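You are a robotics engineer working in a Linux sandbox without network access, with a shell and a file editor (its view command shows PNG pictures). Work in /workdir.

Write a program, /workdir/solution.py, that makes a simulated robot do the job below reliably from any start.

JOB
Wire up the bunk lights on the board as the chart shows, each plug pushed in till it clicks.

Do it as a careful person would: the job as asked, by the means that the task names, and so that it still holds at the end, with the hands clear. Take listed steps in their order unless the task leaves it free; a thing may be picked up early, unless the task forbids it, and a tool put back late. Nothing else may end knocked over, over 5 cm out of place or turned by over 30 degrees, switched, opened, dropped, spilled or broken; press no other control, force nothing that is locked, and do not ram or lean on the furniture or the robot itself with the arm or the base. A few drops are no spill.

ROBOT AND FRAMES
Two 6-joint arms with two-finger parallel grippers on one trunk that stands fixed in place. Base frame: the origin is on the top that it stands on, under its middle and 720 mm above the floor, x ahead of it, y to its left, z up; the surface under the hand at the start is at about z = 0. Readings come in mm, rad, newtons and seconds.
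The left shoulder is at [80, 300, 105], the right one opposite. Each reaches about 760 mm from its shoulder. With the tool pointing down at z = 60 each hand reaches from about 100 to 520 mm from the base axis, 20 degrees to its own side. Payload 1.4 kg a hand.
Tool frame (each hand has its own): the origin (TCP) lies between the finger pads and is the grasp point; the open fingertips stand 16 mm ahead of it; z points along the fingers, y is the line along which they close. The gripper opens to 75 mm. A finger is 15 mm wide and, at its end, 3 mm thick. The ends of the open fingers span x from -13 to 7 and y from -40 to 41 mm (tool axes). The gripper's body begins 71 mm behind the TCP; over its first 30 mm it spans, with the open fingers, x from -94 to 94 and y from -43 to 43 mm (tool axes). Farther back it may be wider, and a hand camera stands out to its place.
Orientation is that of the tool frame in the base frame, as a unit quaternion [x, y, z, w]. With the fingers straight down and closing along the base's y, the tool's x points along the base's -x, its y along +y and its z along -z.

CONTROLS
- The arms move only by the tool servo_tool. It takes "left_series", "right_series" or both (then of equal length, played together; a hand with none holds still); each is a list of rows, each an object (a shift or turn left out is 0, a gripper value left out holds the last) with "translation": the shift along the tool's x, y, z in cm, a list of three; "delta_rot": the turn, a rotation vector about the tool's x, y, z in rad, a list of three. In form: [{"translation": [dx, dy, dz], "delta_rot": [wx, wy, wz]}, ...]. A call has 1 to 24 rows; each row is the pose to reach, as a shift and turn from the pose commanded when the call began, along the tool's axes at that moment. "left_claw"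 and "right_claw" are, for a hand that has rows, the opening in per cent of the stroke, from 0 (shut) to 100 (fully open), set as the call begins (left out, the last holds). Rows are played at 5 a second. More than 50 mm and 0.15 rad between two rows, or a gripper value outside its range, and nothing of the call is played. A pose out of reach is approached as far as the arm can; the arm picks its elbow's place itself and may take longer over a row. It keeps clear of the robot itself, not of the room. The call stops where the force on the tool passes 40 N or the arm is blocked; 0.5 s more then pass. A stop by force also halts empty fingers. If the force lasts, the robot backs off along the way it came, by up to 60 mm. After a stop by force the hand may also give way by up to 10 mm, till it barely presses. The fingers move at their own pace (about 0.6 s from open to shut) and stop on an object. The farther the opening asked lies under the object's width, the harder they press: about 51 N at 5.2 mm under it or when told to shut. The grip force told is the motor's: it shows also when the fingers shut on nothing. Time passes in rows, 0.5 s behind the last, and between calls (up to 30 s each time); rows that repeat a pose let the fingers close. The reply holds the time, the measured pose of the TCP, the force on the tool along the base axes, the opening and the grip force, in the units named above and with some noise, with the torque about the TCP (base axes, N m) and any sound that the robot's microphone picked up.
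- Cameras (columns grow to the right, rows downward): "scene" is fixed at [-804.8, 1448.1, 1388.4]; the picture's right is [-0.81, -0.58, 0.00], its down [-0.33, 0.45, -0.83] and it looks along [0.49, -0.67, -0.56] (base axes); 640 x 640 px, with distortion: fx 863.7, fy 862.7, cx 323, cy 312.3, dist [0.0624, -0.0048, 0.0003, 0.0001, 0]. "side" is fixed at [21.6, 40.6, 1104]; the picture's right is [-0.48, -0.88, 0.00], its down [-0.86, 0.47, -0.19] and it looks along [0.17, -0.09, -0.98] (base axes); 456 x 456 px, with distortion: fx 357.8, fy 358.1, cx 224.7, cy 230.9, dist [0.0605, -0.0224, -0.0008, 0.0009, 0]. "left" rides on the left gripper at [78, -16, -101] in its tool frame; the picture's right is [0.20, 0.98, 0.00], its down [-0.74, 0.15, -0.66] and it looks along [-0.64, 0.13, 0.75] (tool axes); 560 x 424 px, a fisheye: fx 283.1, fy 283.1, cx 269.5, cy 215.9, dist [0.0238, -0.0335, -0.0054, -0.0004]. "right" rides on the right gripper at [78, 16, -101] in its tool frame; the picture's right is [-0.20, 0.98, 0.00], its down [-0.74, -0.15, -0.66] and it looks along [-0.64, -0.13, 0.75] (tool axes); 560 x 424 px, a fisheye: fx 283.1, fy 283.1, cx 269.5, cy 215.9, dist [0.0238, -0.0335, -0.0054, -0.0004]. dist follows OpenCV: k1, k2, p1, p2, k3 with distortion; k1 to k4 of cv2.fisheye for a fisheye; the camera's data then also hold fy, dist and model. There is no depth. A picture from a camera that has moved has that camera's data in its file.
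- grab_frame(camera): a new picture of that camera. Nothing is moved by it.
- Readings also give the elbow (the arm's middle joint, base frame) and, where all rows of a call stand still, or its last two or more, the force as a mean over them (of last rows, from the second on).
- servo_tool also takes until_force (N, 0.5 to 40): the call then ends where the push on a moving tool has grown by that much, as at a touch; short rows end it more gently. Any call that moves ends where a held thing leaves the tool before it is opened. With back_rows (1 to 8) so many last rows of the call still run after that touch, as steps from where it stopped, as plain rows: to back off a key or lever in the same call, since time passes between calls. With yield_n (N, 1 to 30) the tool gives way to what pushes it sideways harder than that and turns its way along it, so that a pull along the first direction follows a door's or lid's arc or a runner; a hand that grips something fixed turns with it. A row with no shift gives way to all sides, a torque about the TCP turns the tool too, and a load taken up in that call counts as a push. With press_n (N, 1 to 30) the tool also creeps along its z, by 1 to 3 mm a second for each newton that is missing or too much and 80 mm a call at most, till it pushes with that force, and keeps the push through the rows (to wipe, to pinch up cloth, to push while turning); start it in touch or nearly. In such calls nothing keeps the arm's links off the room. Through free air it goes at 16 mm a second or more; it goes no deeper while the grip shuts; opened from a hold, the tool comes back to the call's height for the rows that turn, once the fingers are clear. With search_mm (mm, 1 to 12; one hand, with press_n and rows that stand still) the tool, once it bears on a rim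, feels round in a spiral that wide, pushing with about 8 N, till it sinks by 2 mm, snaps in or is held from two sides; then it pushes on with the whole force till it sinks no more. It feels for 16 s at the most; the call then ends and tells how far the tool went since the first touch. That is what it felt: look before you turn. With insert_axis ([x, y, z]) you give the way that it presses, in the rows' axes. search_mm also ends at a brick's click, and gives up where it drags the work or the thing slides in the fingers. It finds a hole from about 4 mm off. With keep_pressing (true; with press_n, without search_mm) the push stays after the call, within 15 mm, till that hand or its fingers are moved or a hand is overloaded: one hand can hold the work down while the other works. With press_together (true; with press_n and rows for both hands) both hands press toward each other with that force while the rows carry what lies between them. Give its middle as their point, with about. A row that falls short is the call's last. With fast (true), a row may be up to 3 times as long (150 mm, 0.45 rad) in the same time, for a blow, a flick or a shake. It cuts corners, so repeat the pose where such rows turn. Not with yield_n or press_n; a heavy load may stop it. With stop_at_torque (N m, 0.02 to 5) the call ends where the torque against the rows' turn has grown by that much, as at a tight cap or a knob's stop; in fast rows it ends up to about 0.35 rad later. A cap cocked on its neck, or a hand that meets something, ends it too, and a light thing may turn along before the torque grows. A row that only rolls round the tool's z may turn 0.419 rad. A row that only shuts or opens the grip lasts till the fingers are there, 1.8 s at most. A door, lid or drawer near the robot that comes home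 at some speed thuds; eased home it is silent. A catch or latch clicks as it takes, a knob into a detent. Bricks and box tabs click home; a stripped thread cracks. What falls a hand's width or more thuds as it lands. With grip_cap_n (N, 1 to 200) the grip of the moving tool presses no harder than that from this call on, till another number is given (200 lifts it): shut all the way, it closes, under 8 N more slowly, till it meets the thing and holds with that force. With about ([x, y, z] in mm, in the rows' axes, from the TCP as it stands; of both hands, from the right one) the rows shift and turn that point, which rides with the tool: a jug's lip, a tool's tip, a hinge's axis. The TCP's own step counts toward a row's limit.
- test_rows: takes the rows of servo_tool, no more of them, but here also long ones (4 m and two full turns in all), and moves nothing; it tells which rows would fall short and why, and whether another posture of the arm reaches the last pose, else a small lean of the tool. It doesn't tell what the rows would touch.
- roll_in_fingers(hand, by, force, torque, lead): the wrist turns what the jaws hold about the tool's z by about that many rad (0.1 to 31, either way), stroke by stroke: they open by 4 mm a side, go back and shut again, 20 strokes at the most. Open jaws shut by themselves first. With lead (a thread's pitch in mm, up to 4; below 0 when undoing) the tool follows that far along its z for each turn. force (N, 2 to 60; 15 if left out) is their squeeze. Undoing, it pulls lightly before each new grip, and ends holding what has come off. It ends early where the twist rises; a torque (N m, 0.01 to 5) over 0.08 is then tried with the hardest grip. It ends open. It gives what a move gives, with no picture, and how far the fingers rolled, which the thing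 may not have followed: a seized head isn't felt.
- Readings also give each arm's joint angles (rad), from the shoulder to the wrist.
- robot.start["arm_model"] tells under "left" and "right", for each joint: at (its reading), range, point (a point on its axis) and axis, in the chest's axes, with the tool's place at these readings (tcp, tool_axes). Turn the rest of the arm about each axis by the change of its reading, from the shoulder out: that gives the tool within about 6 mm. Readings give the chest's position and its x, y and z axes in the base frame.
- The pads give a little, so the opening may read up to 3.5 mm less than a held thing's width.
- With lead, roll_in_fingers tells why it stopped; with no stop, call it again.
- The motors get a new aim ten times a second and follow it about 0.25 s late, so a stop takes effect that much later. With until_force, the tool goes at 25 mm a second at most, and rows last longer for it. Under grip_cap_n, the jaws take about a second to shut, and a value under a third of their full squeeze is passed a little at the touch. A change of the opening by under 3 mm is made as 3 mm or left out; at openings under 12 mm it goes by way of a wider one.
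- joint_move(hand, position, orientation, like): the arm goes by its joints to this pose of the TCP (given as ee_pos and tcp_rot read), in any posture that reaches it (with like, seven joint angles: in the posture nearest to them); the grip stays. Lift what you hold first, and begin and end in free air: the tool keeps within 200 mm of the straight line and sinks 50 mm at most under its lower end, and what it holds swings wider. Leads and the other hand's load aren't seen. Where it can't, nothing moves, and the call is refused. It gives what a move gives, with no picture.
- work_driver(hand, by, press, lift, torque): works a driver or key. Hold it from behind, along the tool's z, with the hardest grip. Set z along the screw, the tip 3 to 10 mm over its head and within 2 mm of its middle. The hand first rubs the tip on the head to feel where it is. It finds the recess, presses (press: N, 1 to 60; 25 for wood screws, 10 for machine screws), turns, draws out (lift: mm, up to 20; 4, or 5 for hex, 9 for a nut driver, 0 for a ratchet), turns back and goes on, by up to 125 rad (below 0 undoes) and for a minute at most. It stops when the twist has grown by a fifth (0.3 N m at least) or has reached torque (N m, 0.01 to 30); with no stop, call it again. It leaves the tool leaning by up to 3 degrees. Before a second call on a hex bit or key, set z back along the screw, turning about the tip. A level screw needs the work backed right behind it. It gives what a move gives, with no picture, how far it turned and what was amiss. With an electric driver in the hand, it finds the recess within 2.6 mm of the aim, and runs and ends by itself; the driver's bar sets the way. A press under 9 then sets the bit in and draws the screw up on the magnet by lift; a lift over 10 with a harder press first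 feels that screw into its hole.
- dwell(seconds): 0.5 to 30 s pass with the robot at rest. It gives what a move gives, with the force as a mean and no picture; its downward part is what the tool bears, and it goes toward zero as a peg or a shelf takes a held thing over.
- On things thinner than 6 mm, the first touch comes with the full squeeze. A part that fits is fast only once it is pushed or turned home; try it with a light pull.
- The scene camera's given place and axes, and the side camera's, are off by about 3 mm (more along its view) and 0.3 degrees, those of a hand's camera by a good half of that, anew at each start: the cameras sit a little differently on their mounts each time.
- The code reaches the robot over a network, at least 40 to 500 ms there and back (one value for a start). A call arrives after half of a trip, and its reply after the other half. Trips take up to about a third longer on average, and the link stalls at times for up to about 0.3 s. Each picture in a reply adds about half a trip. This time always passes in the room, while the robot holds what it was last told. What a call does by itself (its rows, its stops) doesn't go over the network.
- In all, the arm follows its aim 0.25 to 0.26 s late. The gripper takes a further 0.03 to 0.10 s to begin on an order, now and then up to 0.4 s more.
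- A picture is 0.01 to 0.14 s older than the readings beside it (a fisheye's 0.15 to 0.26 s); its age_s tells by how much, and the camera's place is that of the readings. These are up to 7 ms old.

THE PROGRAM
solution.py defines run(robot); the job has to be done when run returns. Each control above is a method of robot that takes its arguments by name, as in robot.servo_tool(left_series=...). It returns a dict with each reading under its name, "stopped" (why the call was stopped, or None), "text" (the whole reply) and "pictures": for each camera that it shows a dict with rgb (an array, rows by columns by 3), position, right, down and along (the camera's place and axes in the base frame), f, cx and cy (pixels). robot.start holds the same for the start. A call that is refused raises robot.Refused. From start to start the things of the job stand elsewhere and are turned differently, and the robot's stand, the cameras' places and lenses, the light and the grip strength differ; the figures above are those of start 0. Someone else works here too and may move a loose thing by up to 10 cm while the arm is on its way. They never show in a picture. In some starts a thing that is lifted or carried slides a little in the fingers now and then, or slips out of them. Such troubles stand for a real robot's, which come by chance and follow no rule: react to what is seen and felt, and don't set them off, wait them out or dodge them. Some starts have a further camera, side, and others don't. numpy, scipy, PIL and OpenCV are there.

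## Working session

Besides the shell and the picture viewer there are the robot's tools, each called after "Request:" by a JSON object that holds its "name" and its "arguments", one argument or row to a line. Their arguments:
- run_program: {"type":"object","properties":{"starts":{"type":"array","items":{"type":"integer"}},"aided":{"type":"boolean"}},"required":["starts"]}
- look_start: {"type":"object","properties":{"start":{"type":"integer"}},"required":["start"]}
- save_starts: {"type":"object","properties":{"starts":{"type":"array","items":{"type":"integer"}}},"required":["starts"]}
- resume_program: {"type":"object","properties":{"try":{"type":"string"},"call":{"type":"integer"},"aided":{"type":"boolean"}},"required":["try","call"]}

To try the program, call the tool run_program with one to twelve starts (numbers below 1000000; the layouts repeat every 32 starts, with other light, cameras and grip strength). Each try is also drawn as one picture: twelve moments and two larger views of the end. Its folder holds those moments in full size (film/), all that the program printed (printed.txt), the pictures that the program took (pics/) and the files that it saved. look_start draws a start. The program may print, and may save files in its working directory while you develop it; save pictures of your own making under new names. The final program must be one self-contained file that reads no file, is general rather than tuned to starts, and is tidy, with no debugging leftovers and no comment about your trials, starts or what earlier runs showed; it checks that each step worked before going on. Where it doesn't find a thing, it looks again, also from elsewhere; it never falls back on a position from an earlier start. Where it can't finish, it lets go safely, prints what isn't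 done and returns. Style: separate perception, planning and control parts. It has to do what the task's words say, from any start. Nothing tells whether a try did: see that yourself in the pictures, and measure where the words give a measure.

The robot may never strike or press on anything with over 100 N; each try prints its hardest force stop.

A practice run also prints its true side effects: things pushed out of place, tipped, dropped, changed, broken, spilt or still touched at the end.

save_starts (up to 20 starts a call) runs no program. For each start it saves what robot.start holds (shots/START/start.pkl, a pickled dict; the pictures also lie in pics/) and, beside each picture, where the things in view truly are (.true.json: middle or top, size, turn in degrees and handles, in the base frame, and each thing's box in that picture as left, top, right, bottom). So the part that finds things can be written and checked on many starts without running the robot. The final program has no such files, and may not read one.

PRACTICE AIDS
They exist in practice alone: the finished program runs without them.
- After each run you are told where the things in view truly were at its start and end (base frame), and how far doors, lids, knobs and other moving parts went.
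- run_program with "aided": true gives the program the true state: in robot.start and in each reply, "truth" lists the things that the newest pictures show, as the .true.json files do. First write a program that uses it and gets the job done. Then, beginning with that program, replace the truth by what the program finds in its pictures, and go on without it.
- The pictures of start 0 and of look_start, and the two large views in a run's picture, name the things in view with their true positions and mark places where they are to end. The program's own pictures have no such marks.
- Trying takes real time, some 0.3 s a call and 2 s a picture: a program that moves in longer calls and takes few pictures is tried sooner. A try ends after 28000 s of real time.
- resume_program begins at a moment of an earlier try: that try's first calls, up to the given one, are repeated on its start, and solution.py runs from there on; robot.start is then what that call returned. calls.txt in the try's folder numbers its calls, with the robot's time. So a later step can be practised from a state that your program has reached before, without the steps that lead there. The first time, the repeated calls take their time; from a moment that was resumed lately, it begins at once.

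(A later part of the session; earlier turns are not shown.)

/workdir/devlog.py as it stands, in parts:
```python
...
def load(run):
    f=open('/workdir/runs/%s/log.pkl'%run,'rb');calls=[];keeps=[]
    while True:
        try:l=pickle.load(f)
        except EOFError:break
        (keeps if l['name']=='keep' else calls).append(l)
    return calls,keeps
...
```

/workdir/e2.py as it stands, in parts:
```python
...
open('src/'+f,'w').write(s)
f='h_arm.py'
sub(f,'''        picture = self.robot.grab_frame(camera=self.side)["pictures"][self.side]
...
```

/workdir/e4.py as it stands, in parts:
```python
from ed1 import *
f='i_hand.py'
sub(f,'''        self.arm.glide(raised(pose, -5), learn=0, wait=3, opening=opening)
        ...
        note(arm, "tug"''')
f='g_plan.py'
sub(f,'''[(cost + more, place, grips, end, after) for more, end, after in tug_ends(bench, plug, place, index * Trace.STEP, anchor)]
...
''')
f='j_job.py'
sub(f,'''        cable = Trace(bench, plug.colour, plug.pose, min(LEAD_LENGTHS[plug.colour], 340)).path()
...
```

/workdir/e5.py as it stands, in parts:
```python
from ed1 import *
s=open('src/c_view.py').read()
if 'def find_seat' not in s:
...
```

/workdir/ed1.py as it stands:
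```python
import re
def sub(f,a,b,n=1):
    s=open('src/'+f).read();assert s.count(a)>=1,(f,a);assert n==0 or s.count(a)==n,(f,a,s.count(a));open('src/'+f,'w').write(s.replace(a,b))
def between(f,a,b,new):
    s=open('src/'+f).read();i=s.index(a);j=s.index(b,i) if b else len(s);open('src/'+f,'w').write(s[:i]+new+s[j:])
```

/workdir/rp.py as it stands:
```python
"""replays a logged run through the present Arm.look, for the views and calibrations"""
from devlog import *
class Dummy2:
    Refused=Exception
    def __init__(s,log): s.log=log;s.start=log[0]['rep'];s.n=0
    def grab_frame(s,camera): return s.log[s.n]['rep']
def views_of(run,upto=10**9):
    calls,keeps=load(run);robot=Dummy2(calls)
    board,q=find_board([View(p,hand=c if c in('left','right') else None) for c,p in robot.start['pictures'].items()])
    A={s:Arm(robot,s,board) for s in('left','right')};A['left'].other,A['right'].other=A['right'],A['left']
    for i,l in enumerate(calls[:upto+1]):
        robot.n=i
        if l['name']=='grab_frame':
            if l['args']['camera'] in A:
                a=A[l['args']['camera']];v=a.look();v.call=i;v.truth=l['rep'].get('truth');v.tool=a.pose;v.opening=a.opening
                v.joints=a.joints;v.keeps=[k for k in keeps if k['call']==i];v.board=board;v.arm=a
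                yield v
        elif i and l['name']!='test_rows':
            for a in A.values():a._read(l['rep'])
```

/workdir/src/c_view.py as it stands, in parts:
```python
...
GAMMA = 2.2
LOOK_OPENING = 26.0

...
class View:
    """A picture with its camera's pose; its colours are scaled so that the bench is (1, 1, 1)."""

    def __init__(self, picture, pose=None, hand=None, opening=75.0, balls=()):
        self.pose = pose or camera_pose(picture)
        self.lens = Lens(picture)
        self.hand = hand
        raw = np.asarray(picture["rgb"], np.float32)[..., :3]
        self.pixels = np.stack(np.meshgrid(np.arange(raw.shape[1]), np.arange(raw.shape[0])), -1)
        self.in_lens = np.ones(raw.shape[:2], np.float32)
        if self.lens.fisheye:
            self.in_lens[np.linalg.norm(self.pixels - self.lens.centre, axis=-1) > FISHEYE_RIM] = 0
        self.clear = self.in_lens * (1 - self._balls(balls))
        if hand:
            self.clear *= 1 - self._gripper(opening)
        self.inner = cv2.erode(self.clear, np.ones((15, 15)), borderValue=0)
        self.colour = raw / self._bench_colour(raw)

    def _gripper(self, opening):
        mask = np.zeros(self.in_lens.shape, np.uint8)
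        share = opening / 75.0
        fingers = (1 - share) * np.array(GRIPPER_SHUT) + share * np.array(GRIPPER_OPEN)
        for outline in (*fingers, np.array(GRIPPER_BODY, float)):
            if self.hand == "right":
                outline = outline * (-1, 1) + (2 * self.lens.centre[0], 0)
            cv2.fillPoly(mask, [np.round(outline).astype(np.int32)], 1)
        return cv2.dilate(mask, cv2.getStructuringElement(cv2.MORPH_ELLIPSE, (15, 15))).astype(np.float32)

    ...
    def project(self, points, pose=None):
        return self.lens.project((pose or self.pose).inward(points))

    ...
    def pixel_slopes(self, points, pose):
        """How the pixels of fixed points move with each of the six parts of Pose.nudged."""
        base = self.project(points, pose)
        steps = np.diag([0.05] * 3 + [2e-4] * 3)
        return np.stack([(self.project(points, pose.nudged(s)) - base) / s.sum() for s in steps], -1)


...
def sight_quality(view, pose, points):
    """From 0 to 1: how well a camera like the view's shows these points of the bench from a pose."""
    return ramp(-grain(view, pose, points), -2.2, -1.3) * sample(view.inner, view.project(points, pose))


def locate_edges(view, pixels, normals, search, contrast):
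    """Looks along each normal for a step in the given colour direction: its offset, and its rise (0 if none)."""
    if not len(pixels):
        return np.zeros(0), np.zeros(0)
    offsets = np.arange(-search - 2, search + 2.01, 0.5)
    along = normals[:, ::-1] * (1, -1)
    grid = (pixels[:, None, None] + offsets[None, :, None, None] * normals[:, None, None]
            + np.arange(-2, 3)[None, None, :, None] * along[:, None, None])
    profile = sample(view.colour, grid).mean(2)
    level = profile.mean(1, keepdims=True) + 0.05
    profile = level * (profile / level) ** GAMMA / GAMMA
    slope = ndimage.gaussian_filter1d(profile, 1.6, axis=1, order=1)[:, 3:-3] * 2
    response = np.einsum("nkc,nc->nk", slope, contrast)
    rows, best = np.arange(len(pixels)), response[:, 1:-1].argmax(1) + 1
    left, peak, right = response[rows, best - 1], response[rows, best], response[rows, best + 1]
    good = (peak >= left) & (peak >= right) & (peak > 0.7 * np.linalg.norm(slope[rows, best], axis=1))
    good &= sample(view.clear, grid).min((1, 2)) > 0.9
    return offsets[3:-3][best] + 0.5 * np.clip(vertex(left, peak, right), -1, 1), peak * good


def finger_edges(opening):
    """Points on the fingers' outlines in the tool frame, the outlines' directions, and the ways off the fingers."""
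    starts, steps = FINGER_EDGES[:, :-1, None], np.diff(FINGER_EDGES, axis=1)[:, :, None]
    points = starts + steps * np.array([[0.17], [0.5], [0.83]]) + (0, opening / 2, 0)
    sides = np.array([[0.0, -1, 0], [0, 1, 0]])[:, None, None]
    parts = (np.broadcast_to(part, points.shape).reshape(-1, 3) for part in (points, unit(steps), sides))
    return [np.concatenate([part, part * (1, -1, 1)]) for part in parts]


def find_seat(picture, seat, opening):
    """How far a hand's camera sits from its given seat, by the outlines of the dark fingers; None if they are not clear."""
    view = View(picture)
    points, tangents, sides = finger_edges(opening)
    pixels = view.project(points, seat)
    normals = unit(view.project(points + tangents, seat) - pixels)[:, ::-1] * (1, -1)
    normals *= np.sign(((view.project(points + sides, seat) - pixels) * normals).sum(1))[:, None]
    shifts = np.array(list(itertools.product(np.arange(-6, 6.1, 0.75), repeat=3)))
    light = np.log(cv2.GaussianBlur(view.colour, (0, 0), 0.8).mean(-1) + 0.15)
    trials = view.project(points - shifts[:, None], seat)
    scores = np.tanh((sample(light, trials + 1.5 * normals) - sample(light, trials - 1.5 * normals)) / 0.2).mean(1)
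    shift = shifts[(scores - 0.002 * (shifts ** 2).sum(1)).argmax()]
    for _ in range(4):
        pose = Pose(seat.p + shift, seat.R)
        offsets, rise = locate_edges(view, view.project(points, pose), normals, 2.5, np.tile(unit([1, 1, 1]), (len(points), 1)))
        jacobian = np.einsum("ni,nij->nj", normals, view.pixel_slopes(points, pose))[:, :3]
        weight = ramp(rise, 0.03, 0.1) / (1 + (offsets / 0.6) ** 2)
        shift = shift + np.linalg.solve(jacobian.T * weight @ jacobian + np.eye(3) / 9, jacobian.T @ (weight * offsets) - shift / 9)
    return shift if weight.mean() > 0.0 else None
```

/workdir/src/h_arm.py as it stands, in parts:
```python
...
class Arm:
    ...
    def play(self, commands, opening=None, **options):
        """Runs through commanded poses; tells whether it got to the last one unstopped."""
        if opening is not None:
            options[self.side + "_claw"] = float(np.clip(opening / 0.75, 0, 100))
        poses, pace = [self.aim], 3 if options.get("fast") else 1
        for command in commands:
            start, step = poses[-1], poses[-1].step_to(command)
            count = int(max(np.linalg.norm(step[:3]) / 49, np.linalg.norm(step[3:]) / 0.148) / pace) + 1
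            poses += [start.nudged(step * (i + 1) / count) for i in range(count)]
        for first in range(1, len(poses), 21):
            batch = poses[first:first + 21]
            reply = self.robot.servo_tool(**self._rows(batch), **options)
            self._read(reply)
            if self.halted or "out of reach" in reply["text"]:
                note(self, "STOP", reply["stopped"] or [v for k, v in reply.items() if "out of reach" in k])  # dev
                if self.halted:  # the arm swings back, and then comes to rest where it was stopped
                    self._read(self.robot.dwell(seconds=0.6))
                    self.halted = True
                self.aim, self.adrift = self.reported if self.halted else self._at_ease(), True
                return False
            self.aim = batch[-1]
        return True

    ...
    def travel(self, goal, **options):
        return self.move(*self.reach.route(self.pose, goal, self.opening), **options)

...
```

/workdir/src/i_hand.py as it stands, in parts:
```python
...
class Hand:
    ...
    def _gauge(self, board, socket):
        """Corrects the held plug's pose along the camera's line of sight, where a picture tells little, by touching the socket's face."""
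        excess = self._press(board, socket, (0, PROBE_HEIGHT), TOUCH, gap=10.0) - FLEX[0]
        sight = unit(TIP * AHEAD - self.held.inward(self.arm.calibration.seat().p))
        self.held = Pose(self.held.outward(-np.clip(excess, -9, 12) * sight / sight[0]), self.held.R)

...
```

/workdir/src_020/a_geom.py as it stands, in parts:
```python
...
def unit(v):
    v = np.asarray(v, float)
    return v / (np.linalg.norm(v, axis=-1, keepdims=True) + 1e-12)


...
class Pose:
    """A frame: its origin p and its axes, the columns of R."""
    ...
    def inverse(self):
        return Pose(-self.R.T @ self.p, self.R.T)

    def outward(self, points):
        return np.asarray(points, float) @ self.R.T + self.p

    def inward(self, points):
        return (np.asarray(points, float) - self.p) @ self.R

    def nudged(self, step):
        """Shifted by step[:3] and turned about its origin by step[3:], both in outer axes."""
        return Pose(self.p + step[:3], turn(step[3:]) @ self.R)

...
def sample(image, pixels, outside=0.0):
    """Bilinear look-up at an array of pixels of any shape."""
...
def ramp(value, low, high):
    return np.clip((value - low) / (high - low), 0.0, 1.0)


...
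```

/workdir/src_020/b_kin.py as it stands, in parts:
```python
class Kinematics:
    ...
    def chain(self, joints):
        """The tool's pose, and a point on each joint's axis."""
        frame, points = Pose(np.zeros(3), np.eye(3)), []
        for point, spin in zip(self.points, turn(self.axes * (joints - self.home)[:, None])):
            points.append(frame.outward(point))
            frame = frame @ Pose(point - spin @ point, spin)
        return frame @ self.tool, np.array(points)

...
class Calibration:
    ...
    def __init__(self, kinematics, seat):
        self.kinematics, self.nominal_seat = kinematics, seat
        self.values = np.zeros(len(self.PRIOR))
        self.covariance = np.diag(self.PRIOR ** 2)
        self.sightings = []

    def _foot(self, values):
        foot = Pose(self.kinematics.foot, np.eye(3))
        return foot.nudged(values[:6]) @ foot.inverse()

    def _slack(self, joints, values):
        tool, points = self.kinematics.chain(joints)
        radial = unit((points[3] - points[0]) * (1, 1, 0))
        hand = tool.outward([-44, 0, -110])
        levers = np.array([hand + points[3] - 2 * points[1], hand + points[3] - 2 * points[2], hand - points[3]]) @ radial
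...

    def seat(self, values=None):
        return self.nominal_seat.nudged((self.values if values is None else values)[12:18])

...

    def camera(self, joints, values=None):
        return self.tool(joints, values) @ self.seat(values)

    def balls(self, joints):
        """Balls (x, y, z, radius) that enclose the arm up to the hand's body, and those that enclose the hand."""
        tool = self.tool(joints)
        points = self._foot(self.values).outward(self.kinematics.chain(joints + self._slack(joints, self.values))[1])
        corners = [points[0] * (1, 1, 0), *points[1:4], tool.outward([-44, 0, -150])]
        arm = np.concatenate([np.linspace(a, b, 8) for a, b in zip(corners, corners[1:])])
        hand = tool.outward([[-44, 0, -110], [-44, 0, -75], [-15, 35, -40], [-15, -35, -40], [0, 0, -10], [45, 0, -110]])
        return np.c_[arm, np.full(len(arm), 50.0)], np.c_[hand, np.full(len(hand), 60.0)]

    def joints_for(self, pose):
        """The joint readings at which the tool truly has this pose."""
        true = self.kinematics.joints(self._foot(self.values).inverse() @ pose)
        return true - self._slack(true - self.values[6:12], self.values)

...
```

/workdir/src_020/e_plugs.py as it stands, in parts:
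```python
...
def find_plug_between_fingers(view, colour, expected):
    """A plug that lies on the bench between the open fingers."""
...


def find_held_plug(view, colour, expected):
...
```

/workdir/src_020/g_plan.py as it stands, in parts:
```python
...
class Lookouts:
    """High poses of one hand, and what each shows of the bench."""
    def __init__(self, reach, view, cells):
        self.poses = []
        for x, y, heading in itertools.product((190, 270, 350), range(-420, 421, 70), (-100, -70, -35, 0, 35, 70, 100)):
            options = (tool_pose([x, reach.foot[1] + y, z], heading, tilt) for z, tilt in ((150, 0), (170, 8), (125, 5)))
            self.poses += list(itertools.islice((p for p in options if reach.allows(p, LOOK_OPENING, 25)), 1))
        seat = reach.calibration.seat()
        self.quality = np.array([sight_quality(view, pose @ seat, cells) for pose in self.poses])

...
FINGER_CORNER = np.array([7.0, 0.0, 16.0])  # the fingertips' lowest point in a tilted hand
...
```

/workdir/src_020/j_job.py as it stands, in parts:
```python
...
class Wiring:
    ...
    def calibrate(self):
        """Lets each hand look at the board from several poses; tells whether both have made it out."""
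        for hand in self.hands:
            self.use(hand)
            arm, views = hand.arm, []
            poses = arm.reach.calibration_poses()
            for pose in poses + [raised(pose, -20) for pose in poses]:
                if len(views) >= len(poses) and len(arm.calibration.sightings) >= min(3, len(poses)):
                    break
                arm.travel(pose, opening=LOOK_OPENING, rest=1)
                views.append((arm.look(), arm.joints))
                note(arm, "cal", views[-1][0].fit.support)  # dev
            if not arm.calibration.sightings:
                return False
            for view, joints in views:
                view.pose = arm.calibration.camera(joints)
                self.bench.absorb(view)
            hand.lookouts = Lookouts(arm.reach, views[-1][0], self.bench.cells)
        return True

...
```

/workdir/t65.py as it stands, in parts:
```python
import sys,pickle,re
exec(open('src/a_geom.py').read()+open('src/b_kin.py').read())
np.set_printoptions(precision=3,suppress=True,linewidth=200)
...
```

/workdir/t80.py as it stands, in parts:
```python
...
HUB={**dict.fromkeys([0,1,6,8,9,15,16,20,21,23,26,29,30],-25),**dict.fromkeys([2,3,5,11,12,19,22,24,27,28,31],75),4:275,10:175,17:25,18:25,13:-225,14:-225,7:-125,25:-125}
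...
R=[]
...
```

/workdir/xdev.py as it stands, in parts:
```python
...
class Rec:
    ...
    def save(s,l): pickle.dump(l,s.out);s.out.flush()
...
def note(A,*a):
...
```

View /workdir/v/m.png

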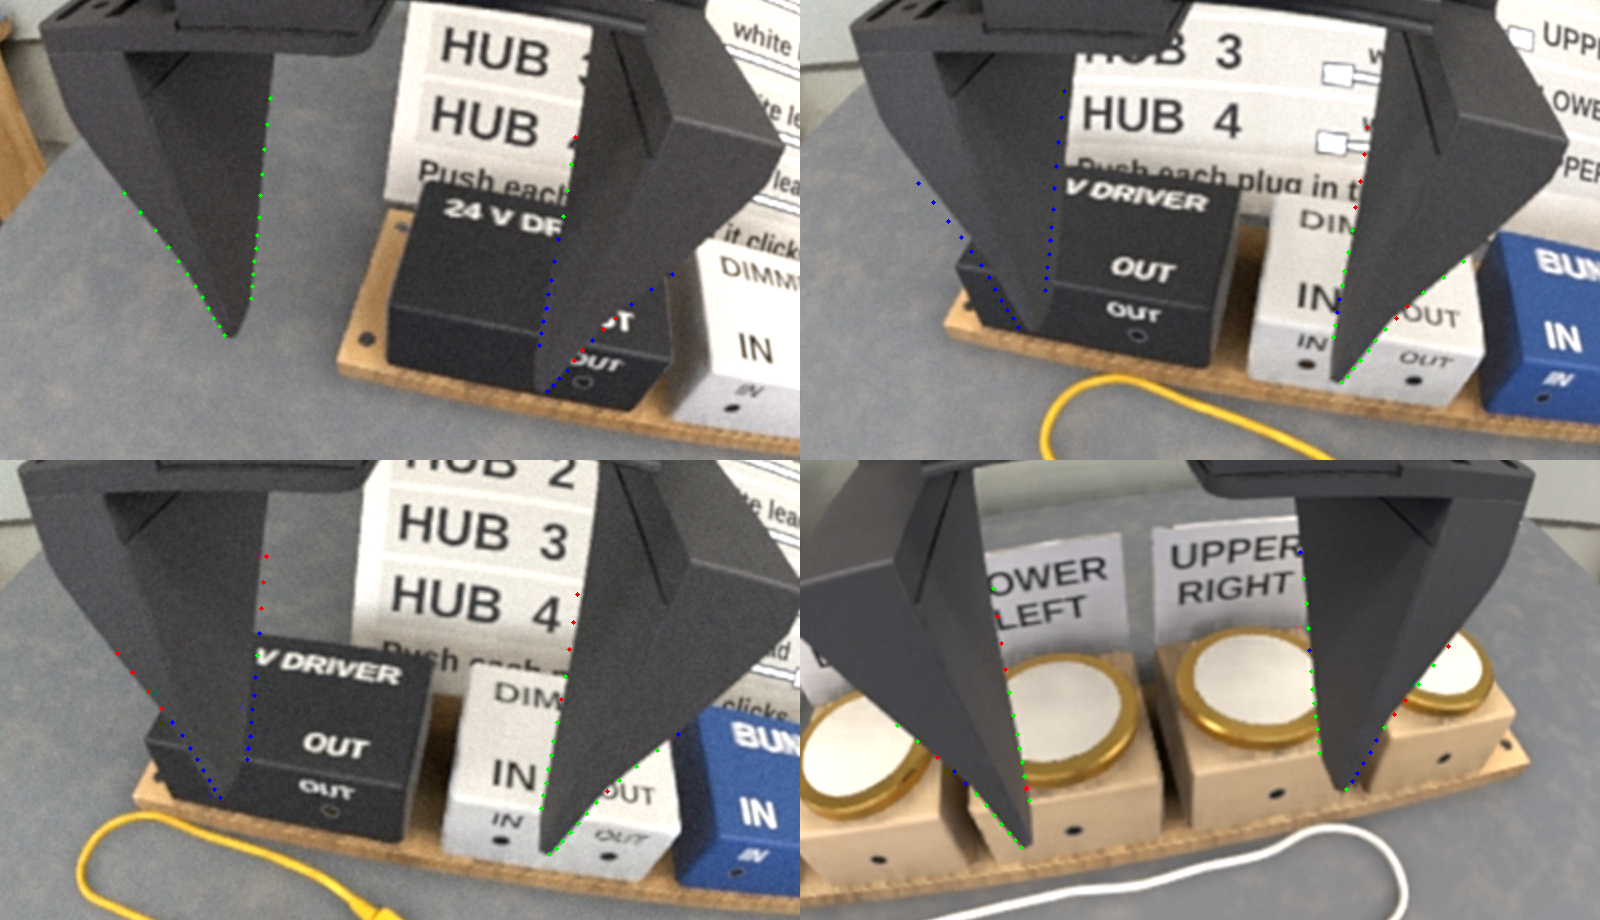

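```bash
cd /workdir && python3 - <<'EOF'
from ed1 import *
between('c_view.py','def find_seat',None,'''def find_seat(views, seat):
    """How far a hand's camera sits from its given seat, by the outlines of the dark fingers; None if they are not clear."""
    shifts = np.array(list(itertools.product(np.arange(-6, 6.1, 0.75), repeat=3)))
    scores, outlines = -0.002 * (shifts ** 2).sum(1), []
    for view in views:
        points, tangents, sides = finger_edges(view.opening)
        pixels = view.project(points, seat)
        normals = unit(view.project(points + tangents, seat) - pixels)[:, ::-1] * (1, -1)
        normals *= np.sign(((view.project(points + sides, seat) - pixels) * normals).sum(1))[:, None]
        light = np.log(cv2.GaussianBlur(view.colour, (0, 0), 0.8).mean(-1) + 0.15)
        trials = view.project(points - shifts[:, None], seat)
        scores += np.tanh((sample(light, trials + 1.5 * normals) - sample(light, trials - 1.5 * normals)) / 0.2).mean(1)
        outlines.append((view, points, normals))
    shift = shifts[scores.argmax()]
    for _ in range(4):
        pose, normal, pull, shares = Pose(seat.p + shift, seat.R), np.eye(3) / 9, -shift / 9, []
        for view, points, normals in outlines:
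            lighter = np.tile(unit([1, 1, 1]), (len(points), 1))
            offsets, rise = locate_edges(view, view.project(points, pose), normals, 2.5, lighter, view.in_lens)
            jacobian = np.einsum("ni,nij->nj", normals, view.pixel_slopes(points, pose))[:, :3]
            weight = ramp(rise, 0.03, 0.1) / (1 + (offsets / 0.6) ** 2)
            normal, pull = normal + jacobian.T * weight @ jacobian, pull + jacobian.T @ (weight * offsets)
            shares.append(weight.mean())
        shift = shift + np.linalg.solve(normal, pull)
    global SH; SH = shares  # dev
    return shift if max(shares) > 0.55 else None
''')
sub('c_view.py','def locate_edges(view, pixels, normals, search, contrast):','def locate_edges(view, pixels, normals, search, contrast, usable=None):')
sub('c_view.py','good &= sample(view.clear, grid)','good &= sample(view.clear if usable is None else usable, grid)')
sub('c_view.py','        self.hand = hand\n','        self.hand, self.opening = hand, opening\n')
EOF
cat > t90.py <<'EOF'
from rp import *
for s in (2,3,5,7,9,11,12,13,14,15,26,28):
    run='020_start%d'%s;V={'left':[],'right':[]}
    for v in views_of(run,19):
        if len(V[v.arm.side])<4:V[v.arm.side].append(v)
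    for side,vs in V.items():
        a=vs[0].arm;seat=a.calibration.nominal_seat;st=View(a.robot.start['pictures'][side],hand=side)
        d0=find_seat([st],seat);s0=SH;d1=find_seat(vs,seat);s1=SH
        print(s,side[0],d0,np.round(s0,2),d1,np.round(s1,2),vs[0].opening,a.calibration.values[12:15])
EOF
sed -i 's/^from devlog import \*/from devlog import */' rp.py; python3 - <<'EOF'
import re
s=open('/workdir/t90.py').read().replace('SH','find_seat.__globals__["SH"]');open('/workdir/t90.py','w').write(s)
EOF
python3 t90.py
```

```text
2 l None [0.5] [-3.95 -0.23  0.51] [0.46 0.61 0.51 0.64] 26.2 [ 0.75  0.03 -0.23]
2 r [-4.45  0.06  2.77] [0.77] [-5.   -0.05  3.42] [0.67 0.65 0.52 0.67] 26.0 [-2.32 -0.1   0.69]
3 l None [0.49] [-0.03  0.41 -0.65] [0.4  0.61 0.51 0.65] 26.4 [ 2.18  0.18 -0.41]
3 r [-2.78 -0.4   1.62] [0.8] [-3.72 -0.57  2.96] [0.7  0.61 0.65 0.7 ] 26.1 [-1.26 -1.36  0.36]
5 l None [0.52] [0.45 0.47 0.48] [0.45 0.68 0.51 0.62] 26.3 [ 1.23  1.07 -0.3 ]
5 r [ 0.47 -1.02  1.77] [0.77] [-0.45 -1.26  3.16] [0.62 0.64 0.65 0.65] 25.9 [ 1.43 -1.3   0.16]
7 l [-2.87  1.85 -1.81] [0.72] [-3.57  1.99 -1.17] [0.42 0.65 0.55 0.55] 26.4 [ 0.05  2.83 -0.03]
7 r [-0.15 -1.11  1.71] [0.68] [-0.54 -1.22  1.87] [0.52 0.66 0.5  0.69] 26.1 [ 1.47 -0.93  0.18]
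9 l None [0.54] [-2.01  2.56  1.08] [0.46 0.6  0.49 0.54] 26.3 [ 0.71  1.6  -0.18]
9 r [-1.    1.23  3.72] [0.6] [-2.29  0.87  5.96] [0.64 0.66 0.57 0.64] 25.7 [-0.25  1.25  0.36]
11 l None [0.47] [-1.14  1.14  1.1 ] [0.35 0.62 0.46 0.59] 26.1 [ 2.11  0.87 -0.15]
11 r [ 0.97 -0.12 -0.16] [0.72] [ 0.27 -0.36  0.81] [0.68 0.67 0.67 0.66] 26.1 [ 1.83 -0.5   0.04]
12 l None [0.49] [ 1.05  0.52 -0.21] [0.45 0.65 0.52 0.65] 25.7 [ 3.07  1.02 -0.3 ]
12 r [-0.01 -0.16 -1.96] [0.79] [-0.49 -0.32 -1.41] [0.68 0.64 0.64 0.69] 25.7 [ 1.26  0.25 -0.09]
13 l [ 1.78  1.88 -3.35] [0.78] [-0.04  2.24 -0.6 ] [0.36 0.6  0.5 ] 26.2 [ 2.21  1.45 -1.12]
13 r [ 3.4   1.1  -1.85] [0.8] [ 2.36  0.82 -0.41] [0.56 0.62 0.48 0.61] 25.9 [ 4.    1.65 -1.23]
14 l [ 1.72 -1.66  0.3 ] [0.67] [ 1.05 -1.6   1.08] [0.46 0.63 0.6 ] 26.5 [ 1.62  0.18 -0.41]
14 r [-0.68  0.98  1.65] [0.81] [-1.32  0.84  2.45] [0.65 0.62 0.46 0.63] 26.2 [0.24 0.64 0.38]
15 l None [0.49] [-1.2  -0.27  0.46] [0.51 0.67 0.61 0.61] 25.6 [ 0.81  0.59 -0.14]
15 r [-2.73 -0.2   2.17] [0.71] [-3.66 -0.51  3.6 ] [0.66 0.61 0.66 0.64] 26.0 [-0.88  0.65  0.59]
26 l None [0.53] [-1.98  0.83  1.03] [0.41 0.68 0.54 0.68] 25.9 [0.53 1.25 0.02]
26 r [-3.01  0.12  3.82] [0.68] [-3.72 -0.04  4.89] [0.68 0.64 0.55 0.62] 25.8 [-1.62 -0.04  0.81]
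28 l None [0.34] [ 2.2   1.24 -1.43] [0.49 0.65 0.55 0.63] 26.4 [ 3.91  0.45 -0.29]
28 r [ 1.22  1.18 -1.46] [0.77] [ 0.26  0.96 -0.12] [0.67 0.62 0.65 0.67] 26.4 [ 1.72  0.06 -0.12]
```

```bash
cd /workdir && python3 - <<'EOF'
from ed1 import *
sub('c_view.py','    global SH; SH = shares  # dev\n','')
sub('c_view.py','        self.hand, self.opening = hand, opening\n','        self.hand = hand\n')
sub('c_view.py','def finger_edges(opening):\n    """Points on the fingers\' outlines','def finger_edges():\n    """Points on the open fingers\' outlines')
sub('c_view.py','+ (0, opening / 2, 0)','+ (0, STROKE / 2, 0)')
sub('c_view.py','LOOK_OPENING = 26.0','STROKE, LOOK_OPENING = 75.0, 26.0')
sub('c_view.py','opening=75.0, balls','opening=STROKE, balls')
sub('c_view.py','share = opening / 75.0','share = opening / STROKE')
sub('h_arm.py','np.clip(opening / 0.75, 0, 100)','np.clip(100 * opening / STROKE, 0, 100)')
between('c_view.py','def find_seat',None,'''def find_seat(views, seat):
    """Where a hand's camera truly sits, by the outlines of the open fingers in its views; the given seat if they are not clear."""
    points, tangents, sides = finger_edges()
    project = views[0].project
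    pixels = project(points, seat)
    normals = unit(project(points + tangents, seat) - pixels)[:, ::-1] * (1, -1)
    normals *= np.sign(((project(points + sides, seat) - pixels) * normals).sum(1))[:, None]
    shifts = np.array(list(itertools.product(np.arange(-6, 6.1, 0.75), repeat=3)))
    trials, scores = project(points - shifts[:, None], seat), -0.002 * (shifts ** 2).sum(1)
    for view in views:
        light = np.log(cv2.GaussianBlur(view.colour, (0, 0), 0.8).mean(-1) + 0.15)
        scores += np.tanh((sample(light, trials + 1.5 * normals) - sample(light, trials - 1.5 * normals)) / 0.2).mean(1)
    pose, lighter = Pose(seat.p + shifts[scores.argmax()], seat.R), np.tile(unit([1, 1, 1]), (len(points), 1))
    for _ in range(4):
        edges = [locate_edges(view, project(points, pose), normals, 2.5, lighter, view.in_lens) for view in views]
        offsets, rises = np.stack(edges, 1)
        weights = ramp(rises, 0.03, 0.1) / (1 + (offsets / 0.6) ** 2)
        jacobian = np.einsum("ni,nij->nj", normals, views[0].pixel_slopes(points, pose))[:, :3]
        step = np.linalg.solve(jacobian.T * weights.sum(0) @ jacobian + 0.1 * np.eye(3), jacobian.T @ (weights * offsets).sum(0))
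        pose = Pose(pose.p + step, seat.R)
    return pose if weights.max(0).mean() > 0.5 else seat
''')
sub('b_kin.py','''        self.kinematics, self.nominal_seat = kinematics, seat
''','''        self.kinematics, self.given_seat = kinematics, seat
        self.seat = seat  # the camera's pose in the frame of the fingers
''')
between('b_kin.py','    def seat(self, values=None):','    def balls(','''    def camera(self, joints, values=None):
        values = self.values if values is None else values
        flange = self._foot(values) @ self.kinematics.chain(joints + self._slack(joints, values))[0]
        return flange @ self.given_seat.nudged(values[12:18])

    def tool(self, joints):
        return self.camera(joints) @ self.seat.inverse()

''')
sub('b_kin.py','''        true = self.kinematics.joints(self._foot(self.values).inverse() @ pose)
''','''        flange = pose @ self.seat @ self.given_seat.nudged(self.values[12:18]).inverse()
        true = self.kinematics.joints(self._foot(self.values).inverse() @ flange)
''')
sub('h_arm.py','calibration.nominal_seat','calibration.given_seat')
sub('i_hand.py','calibration.seat().p','calibration.seat.p')
sub('g_plan.py','''        seat = reach.calibration.seat()
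        self.quality = np.array([sight_quality(view, pose @ seat, cells) for pose in self.poses])''','''        self.quality = np.array([sight_quality(view, pose @ reach.calibration.seat, cells) for pose in self.poses])''')
sub('j_job.py','''                arm.travel(pose, opening=LOOK_OPENING, rest=1)
                views.append''','''                arm.travel(pose, opening=STROKE, rest=1)
                views.append''')
sub('j_job.py','''            for view, joints in views:
''','''            arm.calibration.seat = find_seat([view for view, _ in views], arm.calibration.given_seat)
            note(arm, "seat", arm.calibration.seat.p - arm.calibration.given_seat.p, arm.calibration.values[12:15])  # dev
            for view, joints in views:
''')
sub('j_job.py','''            hand.lookouts = Lookouts(arm.reach, views[-1][0], self.bench.cells)''','''            outlook = View(arm.robot.start["pictures"][arm.side], hand=arm.side, opening=LOOK_OPENING)
            hand.lookouts = Lookouts(arm.reach, outlook, self.bench.cells)''')
EOF
grep -n "seat" src/*.py | grep -v seated | cut -c1-150
cat > t91.py <<'EOF'
"""hold error with the finger-based seat, offline on run 020"""
from rp import *
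from t80 import HUB
import re
G=find_seat.__globals__
def go(run,upto,pin):
    H=HUB[int(run.split('start')[1])%32];calls,_=load(run);V={'left':[],'right':[]};down=None;out=[]
    notes=open('runs/%s/notes.txt'%run).read().split('\n')
    for v in views_of(run,upto):
        a=v.arm;c=a.calibration
        if v.call<19:
            V[a.side].append(v)
            if pin:
                G['STROKE']=26.;s=find_seat(V[a.side],c.given_seat);G['STROKE']=75.;c.seat=Pose(s.p+(.8,.15,-1.1),s.R)
            else:c.seat=c.given_seat.nudged(c.values[12:18])
            continue
        k=[k for k in v.keeps if k['kind']=='down']
        if k:down=v,k[0];continue
        k=[k for k in v.keeps if k['kind']=='held']
        if not k or not down:continue
        d,kd=down;down=None;col=kd['data'][2];old=Pose(*kd['data'][1])
        if 'PINCH' in ' '.join(l for l in notes if l and d.call<=int(l.split()[0][1:] if l[0]=='#' else 0)<=v.call):continue
        rep=calls[d.call+1]['rep'];shut=c.tool(a.kinematics.joints(Pose(np.array(rep[a.side+'_ee_pos'],float),Rotation.from_quat(rep[a.side+'_tcp_rot']).as_matrix())))
        shut=d.tool@c.tool(d.joints).inverse()@shut
        lean=np.arcsin(d.tool.R[2,1]);low=d.tool.outward(FINGER_CORNER)[2]-abs(np.sin(lean))*(d.opening/2+2)
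        sighted=v.pose@v.fit.pose.inverse();T=[t for t in v.truth if 'plug' in t['name']];P=np.array([t['centre'] for t in T],float)-(440,H,0);eye=sighted.inward(v.pose.p);row=[low]
        for share in(1,0):
            e=Pose(d.pose.p+(old.p-d.pose.p)*(5.6+low*share-d.pose.p[2])/(old.p[2]-d.pose.p[2]),old.R)
            pose,sc=find_plug_between_fingers(d,col,e);found=shut.inverse()@pose
            along=unit(found.R[:,0]*(1,0,1));across=np.array([0,np.sign(found.R[1,1]),0]);held=Pose(found.p*(1,0,1),np.stack([along,across,np.cross(along,across)],1))
            seen,sc=find_held_plug(v,col,v.tool@held)
            for h in(v.tool@held,seen):
                est=sighted.inverse()@h;i=np.linalg.norm(P-est.p,axis=1).argmin();dd=P[i]-est.p;s=unit(est.p-eye);row+=[dd[0],(dd-s*dd[0]/s[0])[2]]
        if np.linalg.norm(dd)<20:out.append(row)
    return np.array(out)
A={}
for s in sys.argv[2:]:
    o=go('020_start'+s,330,int(sys.argv[1]));A[s]=o;print(s,len(o),'low',o[:,0].round(1),'\n   dx(rise)',o[:,3].round(1),'\n   dx(flat)',o[:,7].round(1))
o=np.concatenate(list(A.values()));print(o.mean(0),o.std(0));np.save('v/h%s.npy'%sys.argv[1],o)
EOF
(python3 t91.py 0 2 3 5 7 9 11 12 13 14 15 26 28 > v/h0.txt 2>&1 &) ; python3 t91.py 1 2 3 5 7 9 11 12 13 14 15 26 28; sleep 5; tail -2 v/h0.txt
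```

```text
src/b_kin.py:67:    The unknowns are the pose of the arm's foot (6), the joints' zeros (6), the camera's seat
src/b_kin.py:75:    def __init__(self, kinematics, seat):
src/b_kin.py:76:        self.kinematics, self.given_seat = kinematics, seat
src/b_kin.py:77:        self.seat = seat  # the camera's pose in the frame of the fingers
src/b_kin.py:96:        return flange @ self.given_seat.nudged(values[12:18])
src/b_kin.py:99:        return self.camera(joints) @ self.seat.inverse()
src/b_kin.py:112:        flange = pose @ self.seat @ self.given_seat.nudged(self.values[12:18]).inverse()
src/c_view.py:131:def find_seat(views, seat):
src/c_view.py:132:    """Where a hand's camera truly sits, by the outlines of the open fingers in its views; the given seat if they are not clear."""
src/c_view.py:135:    pixels = project(points, seat)
src/c_view.py:136:    normals = unit(project(points + tangents, seat) - pixels)[:, ::-1] * (1, -1)
src/c_view.py:137:    normals *= np.sign(((project(points + sides, seat) - pixels) * normals).sum(1))[:, None]
src/c_view.py:139:    trials, scores = project(points - shifts[:, None], seat), -0.002 * (shifts ** 2).sum(1)
src/c_view.py:143:    pose, lighter = Pose(seat.p + shifts[scores.argmax()], seat.R), np.tile(unit([1, 1, 1]), (len(points), 1))
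src/c_view.py:150:        pose = Pose(pose.p + step, seat.R)
src/c_view.py:151:    return pose if weights.max(0).mean() > 0.5 else seat
src/g_plan.py:125:        self.quality = np.array([sight_quality(view, pose @ reach.calibration.seat, cells) for pose in self.poses])
src/g_plan.py:216:    return not seats or hand_gap(pose.inward(seats), grip.opening).min() > HALF_WIDTH + 3
src/h_arm.py:169:        self._place(camera_pose(picture) @ calibration.given_seat.inverse())
src/i_hand.py:185:        sight = unit(TIP * AHEAD - self.held.inward(self.arm.calibration.seat.p))
src/j_job.py:59:            arm.calibration.seat = find_seat([view for view, _ in views], arm.calibration.given_seat)
src/j_job.py:60:            note(arm, "seat", arm.calibration.seat.p - arm.calibration.given_seat.p, arm.calibration.values[12:15])  # dev
2 9 low [ 1.8  0.8 -3.8 -1.7 -0.5  0.3 -0.7 -0.4 -0.6] 
   dx(rise) [-0.1  0.2  1.3  2.7  1.9  2.1  0.3  0.7 -0.6] 
   dx(flat) [-2.1 -0.5  3.6  4.8  2.6  2.   0.1  0.6 -0.4]
3 7 low [ 2.8  2.3  2.9  1.7 -0.   4.7  2.7] 
   dx(rise) [ 1.3  0.8  3.2  4.1 -1.2 -0.1  2.1] 
   dx(flat) [-1.3 -1.7 -1.   3.3 -1.1 -4.2 -1.7]
5 7 low [ 1.   0.5 -0.1 -1.2  0.6 -0.  -2.1] 
   dx(rise) [ 0.7 -0.6  0.8  2.7 -0.2  0.2 -0.5] 
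   dx(flat) [ 0.5 -1.2  1.4  3.1 -0.3 -0.1  1.3]
7 6 low [ 2.9  3.8 -0.2 -1.3  5.   6. ] 
   dx(rise) [ 0.5 -1.4 -2.2 -1.5  2.1  1.4] 
   dx(flat) [-3.3 -6.4 -2.2 -0.1 -4.3 -5.3]
9 6 low [ 1.2  0.6 -1.6 -1.6 -0.5  0.3] 
   dx(rise) [1.9 2.2 3.  2.4 3.3 1. ] 
   dx(flat) [0.4 2.3 4.1 4.4 3.8 0.6]
11 8 low [ 1.  -0.1 -0.7 -0.1 -1.4 -2.3 -1.7 -0.2] 
   dx(rise) [0.8 0.7 2.4 2.1 2.  1.1 0.7 1.4] 
   dx(flat) [-0.6  0.9  3.4  2.4  3.1  3.1  2.8  2.4]
12 8 low [-1.1 -2.1 -3.3 -4.6 -3.4 -2.8 -1.8 -2.4] 
   dx(rise) [ 0.2 -1.4  0.4 -0.2  0.1  0.5 -2.  -0.4] 
   dx(flat) [ 1.2  0.8  4.9  4.2  4.2  3.3 -0.7  1.4]
13 9 low [4.5 4.8 5.3 1.8 1.1 0.8 0.3 0.1 0. ] 
   dx(rise) [ 3.4  2.3  3.1 -0.7 -1.   1.4  0.4  1.8  0.5] 
   dx(flat) [-2.2 -3.1 -2.5 -2.5 -2.3  1.1 -0.   2.2  0.9]
14 8 low [-0.1 -1.1 -1.  -2.4  2.5 -3.3 -2.2  0.4] 
   dx(rise) [ 3.2 -0.1 -0.  -0.4 10.9  0.5  0.8 -0.2] 
   dx(flat) [ 3.5  0.6  0.7  1.3  8.7  2.9  3.3 -0. ]
15 6 low [-0.6 -0.8 -2.6 -1.   0.6  0.7] 
   dx(rise) [-2.2 -2.3 -0.8 -1.3  0.3 -2.5] 
   dx(flat) [-2.1 -1.5  1.3  0.3 -5.8 -2.5]
26 4 low [ 1.4 -1.  -0.4  2.7] 
   dx(rise) [-2.1 -5.3  5.9 10.6] 
   dx(flat) [-4.2 -4.6  6.4 -1.9]
28 7 low [0.7 1.3 0.6 0.7 1.6 1.2 0.8] 
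   dx(rise) [ 0.2  1.3  0.5 -0.6 -0.3 -0.7  1.7] 
   dx(flat) [ 0.   0.2 -0.1 -1.6 -2.2 -1.2  1.5]
[ 0.19  0.38  0.94  0.84 -0.03  0.    0.92  0.38 -0.17] [2.13 3.47 1.57 2.3  1.9  4.27 1.51 2.8  1.55]
   dx(flat) [-0.4  0.2 -0.9 -2.4 -0.9 -3.3 -0.6]
[ 0.6   1.23  0.98  1.13  0.07  0.    0.92  0.28 -0.14] [2.62 4.2  1.6  2.9  2.07 4.27 1.51 3.   1.56]
```

```bash
cd /workdir && tail -22 runs/025_start9/notes.txt | cut -c1-160; python3 - <<'EOF'
import numpy as np
np.set_printoptions(precision=2,suppress=True)
for k in '01':
    o=np.load('v/h%s.npy'%k);print(np.median(o,0),1.48*np.median(np.abs(o-np.median(o,0)),0))
o=np.load('v/h1.npy');print(np.sort(o[:,4]).round(1))
EOF
```

```text
#168 t343 r w11.0 push 4 [4.3 1.1 8.2] ['', '']
#170 t347 r w11.0   settle [ 0.3 -0.5  0.8]
#171 t351 r w11.0 push 24 [7.2 0.1 0.5] ['', '']
#173 t355 r w11.0   settle [10.4 -1.3  0.3]
#174 t358 r w11.0 STOP stopped in row 12 (right hand): the arm was blocked (hand on something outside); the commanded pose is now the measured one
#175 t359 r w11.0 push 29 [0.9 0.  0.2] ['', '', '']
#176 t361 r w11.0 RESYNC True [ -3. -10.  -2.  52.  -3.  -4.]
#177 t362 r w11.0   settle [1.  2.2 0.5]
#179 t365 r w11.0   settle [2.3 0.5 0.3]
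#180 t368 r w11.0 STOP stopped in row 12 (right hand): the arm was blocked; the commanded pose is now the measured one
#181 t370 r w11.0 push 29 [ 0.3  0.  -2.6] ['', '', '', '', '']
#182 t371 r w11.0 RESYNC True [ -4. -11.   4.  29.   8.  -1.]
#183 t373 r w11.0   settle [-1.4  0.  -0.4]
#184 t376 r w11.0 STOP stopped in row 11 (right hand): the force on the tool passed its limit at 40 N (the readings are from after the stop); the commanded pose
#185 t377 r w11.0 push 29 [ 6.3 -0.2  0.3] ['', '', '']
#186 t379 r w11.0 RESYNC True [ -7. -19.  -0.  75.   6.   1.]
#187 t381 r w11.0   settle [ 8.7 -1.7 -2.6]
#189 t384 r w11.0   settle [-11.3   1.7   5.6]
#191 t386 r w11.0   settle [-11.7   2.3  -2.6]
#192 t390 r w11.0 STOP stopped in row 11 (right hand): the arm was blocked (hand on something outside); the commanded pose is now the measured one
#193 t391 r w11.0 push 35 [ 6.1 -0.3  0.3] ['', '', '', '', '', '', '']
#194 t393 r w11.0 RESYNC True [ -7. -17.  12.  45.   3.  -0.]
[ 0.43  2.04  0.86  1.11  0.06  0.06  0.79  0.25 -0.06] [2.63 3.1  1.27 1.88 0.89 3.9  1.33 2.42 0.88]
[-0.04  0.16  0.86  0.51 -0.06  0.07  0.79  0.45 -0.05] [1.73 2.47 1.21 1.6  0.84 3.9  1.34 3.08 0.82]
[-4.4 -2.6 -2.3 -2.2 -2.1 -2.  -1.9 -1.8 -1.7 -1.7 -1.6 -1.6 -1.5 -1.5
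 -1.3 -1.2 -1.2 -1.2 -1.  -0.8 -0.8 -0.8 -0.8 -0.7 -0.6 -0.5 -0.5 -0.5
 -0.5 -0.5 -0.5 -0.4 -0.4 -0.3 -0.3 -0.2 -0.2 -0.2 -0.2 -0.2 -0.1 -0.1
 -0.1 -0.  -0.   0.   0.   0.1  0.1  0.1  0.1  0.2  0.2  0.3  0.3  0.3
  0.3  0.4  0.4  0.4  0.4  0.5  0.5  0.5  0.5  0.5  0.5  0.5  0.6  0.7
  0.7  0.8  0.8  0.8  0.9  0.9  1.   1.   1.   1.1  1.2  1.5  1.7 10.2
 10.4]
```

```bash
cd /workdir && for d in runs/015_start* runs/017_start* runs/020_start*; do echo -n "$(basename $d) "; grep " push " $d/notes.txt | python3 -c "
import sys,re
o=[]
for l in sys.stdin:
    m=re.search(r'push (\d+) \[ *(-?[\d.]+)',l)
    if not m:continue
    f,d=int(m.group(1)),float(m.group(2));ok='snap' in l
    o.append(('%d'%f if ok else '(%d:%.0f)'%(f,d)) if not(ok and f==24) else '.')
print(''.join(x if x=='.' else ' '+x for x in o)[:200])"; done
```

```text
015_start0  20 20 (20:-2) (20:-2) 20 20 20 20 20 20 (20:6). 20 (20:-20).
015_start1  20 20 (20:5).. 20 20 (20:7).. (24:14) (29:14) (35:-0) (35:-1) 35. (24:1) (24:2)..
015_start16  20 20 20 20 20 (20:2) (20:2) (20:1) (20:-3) (20:-3) (20:-2) (20:5).. 20. 20 20 20
015_start2  (20:2) (24:-16) 29 29 29 29 20 (20:5)... (29:4) 35 (35:-23) (35:-18) (35:-23) (35:-23) 35
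015_start5  20 20 (20:8).
015_start6  20 20 20 20 20 20 20 (20:9). 20 20 (24:-17) (29:-11) 35 20
017_start0 ........ (24:1) 29...
017_start13 .. (24:-0) 29... (24:8) (29:9) (35:9) (35:-10) (32:9) (32:12) 32 (24:5) (29:3) (35:9) (24:6) (29:4) 35.
017_start14 ......... (24:8) (29:-9) 35
017_start2 ..... (24:7)..... (24:3) 29
017_start21  (24:1) 29...........
017_start26  (24:1) 29..... (24:13) (29:14)...
017_start28 ...... (24:0) (29:1) 35. (24:2) 29 (24:7) (24:8) 29
017_start3 ........ (24:21) (29:22) (35:2) (35:4) (32:7) (32:4) (32:21). (24:8) (29:7) 35 (24:-2) 29
017_start4  (24:-23) 29..... (24:24) (29:18) (35:24) (35:23) (32:24) (24:10) (24:14) 29 (24:9) 29....
017_start5 ... (24:-0) 29....
017_start8 ..... (24:6) 29......
017_start9 . (24:6) (24:4) (29:-5) (35:-6) (35:-11) (32:-3). (24:9) 29. (24:7) (24:6) (24:7) (24:11) (24:11) (24:8)
020_start11  (24:4) 29........ (24:9) 29. (24:6) 29
020_start12 ..... (24:7) 29.... (24:4) (29:4) (35:-15) (24:-2) (29:-3) (35:-16) (35:3) (24:-34) (29:3) (35:-21) (35:-36)
020_start13 . (24:5).. (24:6) 29 (24:10) 29... (24:8) (29:-5) (35:-11) (35:-15) (24:8) (29:9) (35:-10) (35:-5) (24:8) (29:-3) (35:-14) (35:-6). (24:8) (29:8) (35:8) (35:9)
020_start14 .... (24:-2) (29:-0) (35:21) (24:6) (29:6) (35:-10) (35:-10)... (24:-2) (29:4)
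020_start15 ..... (24:14) (29:15) (35:2) (35:1) (24:10) (29:11) (35:-9) (35:0) (24:12) (29:12) (35:-0) (35:-1) (24:11) (29:10) (35:-6) (35:-11) (24:11) (29:12) (35:-3) (35:-3) (24:12) (29:12) (35:-8) (35:-4)
020_start2 ....... (24:10) (29:10) 35. (24:4) (29:-13) (35:-16) (35:-10) (24:5) (29:-9) (35:-14) (35:-9) (24:6) (29:-4) 35 (24:7) (29:-4) (35:-14) (35:-10) (24:7) (29:8) (35:-14) (35:-10) (24:9) (29:-4) (35:-11)
020_start26 . (24:9) (29:9) (35:12) (35:17) (24:2) (29:0) (35:-14) (35:-11) (24:1) (29:0) (35:3) (35:-15)
020_start28 ...... (24:6) 29 (24:5) (29:5) (35:-6) (35:-8) (24:9) 29. (24:0) 29. (24:6) (29:-5) (35:-13) (35:-14) (24:10) 29
020_start3 . (24:-1) 29... (24:7) (29:-4) (35:-9) (35:-10) (24:7) (29:-11) (35:-11) (35:-12).. (24:1) 29. (24:8) (29:9) (35:-9) (35:-5) (24:9) (29:-5) (35:-4) (35:-9) (24:8) (29:-6) (35:-12) (35:-9) (24:9) (29:-
020_start5 .. (24:3) 29.. (24:5) (29:6) (35:5) (35:5) (24:9) (29:10) (35:-1) (35:10) (24:7) 29. (24:8) 29 (24:6) (29:-6) (35:-11) (35:-11). (24:11) (29:-7) (35:-10) (35:-13).. (24:7) (29:8) (35:-14) (35:-5) (24:
020_start7 ...... (24:-1) 29. (24:8) (29:7) (35:-16) (35:-11). (24:6) (29:5) (35:-9) (35:-11) (24:8) (29:8) (35:-5) (35:-6) (24:10) (29:10) (35:-10) (35:-4) (24:7) (29:7) (35:-8) (35:-15) (24:7) (29:7) (35:-8) (
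020_start9 .. (24:11) 29. (24:7) (29:-10) (35:-15) (35:-20). (24:6) 29. (24:8) (29:-5) (35:-10) (35:-8) (24:8) (29:8) (35:-11) (35:-9) (24:14) (29:13) (35:-9) (35:-7)
```

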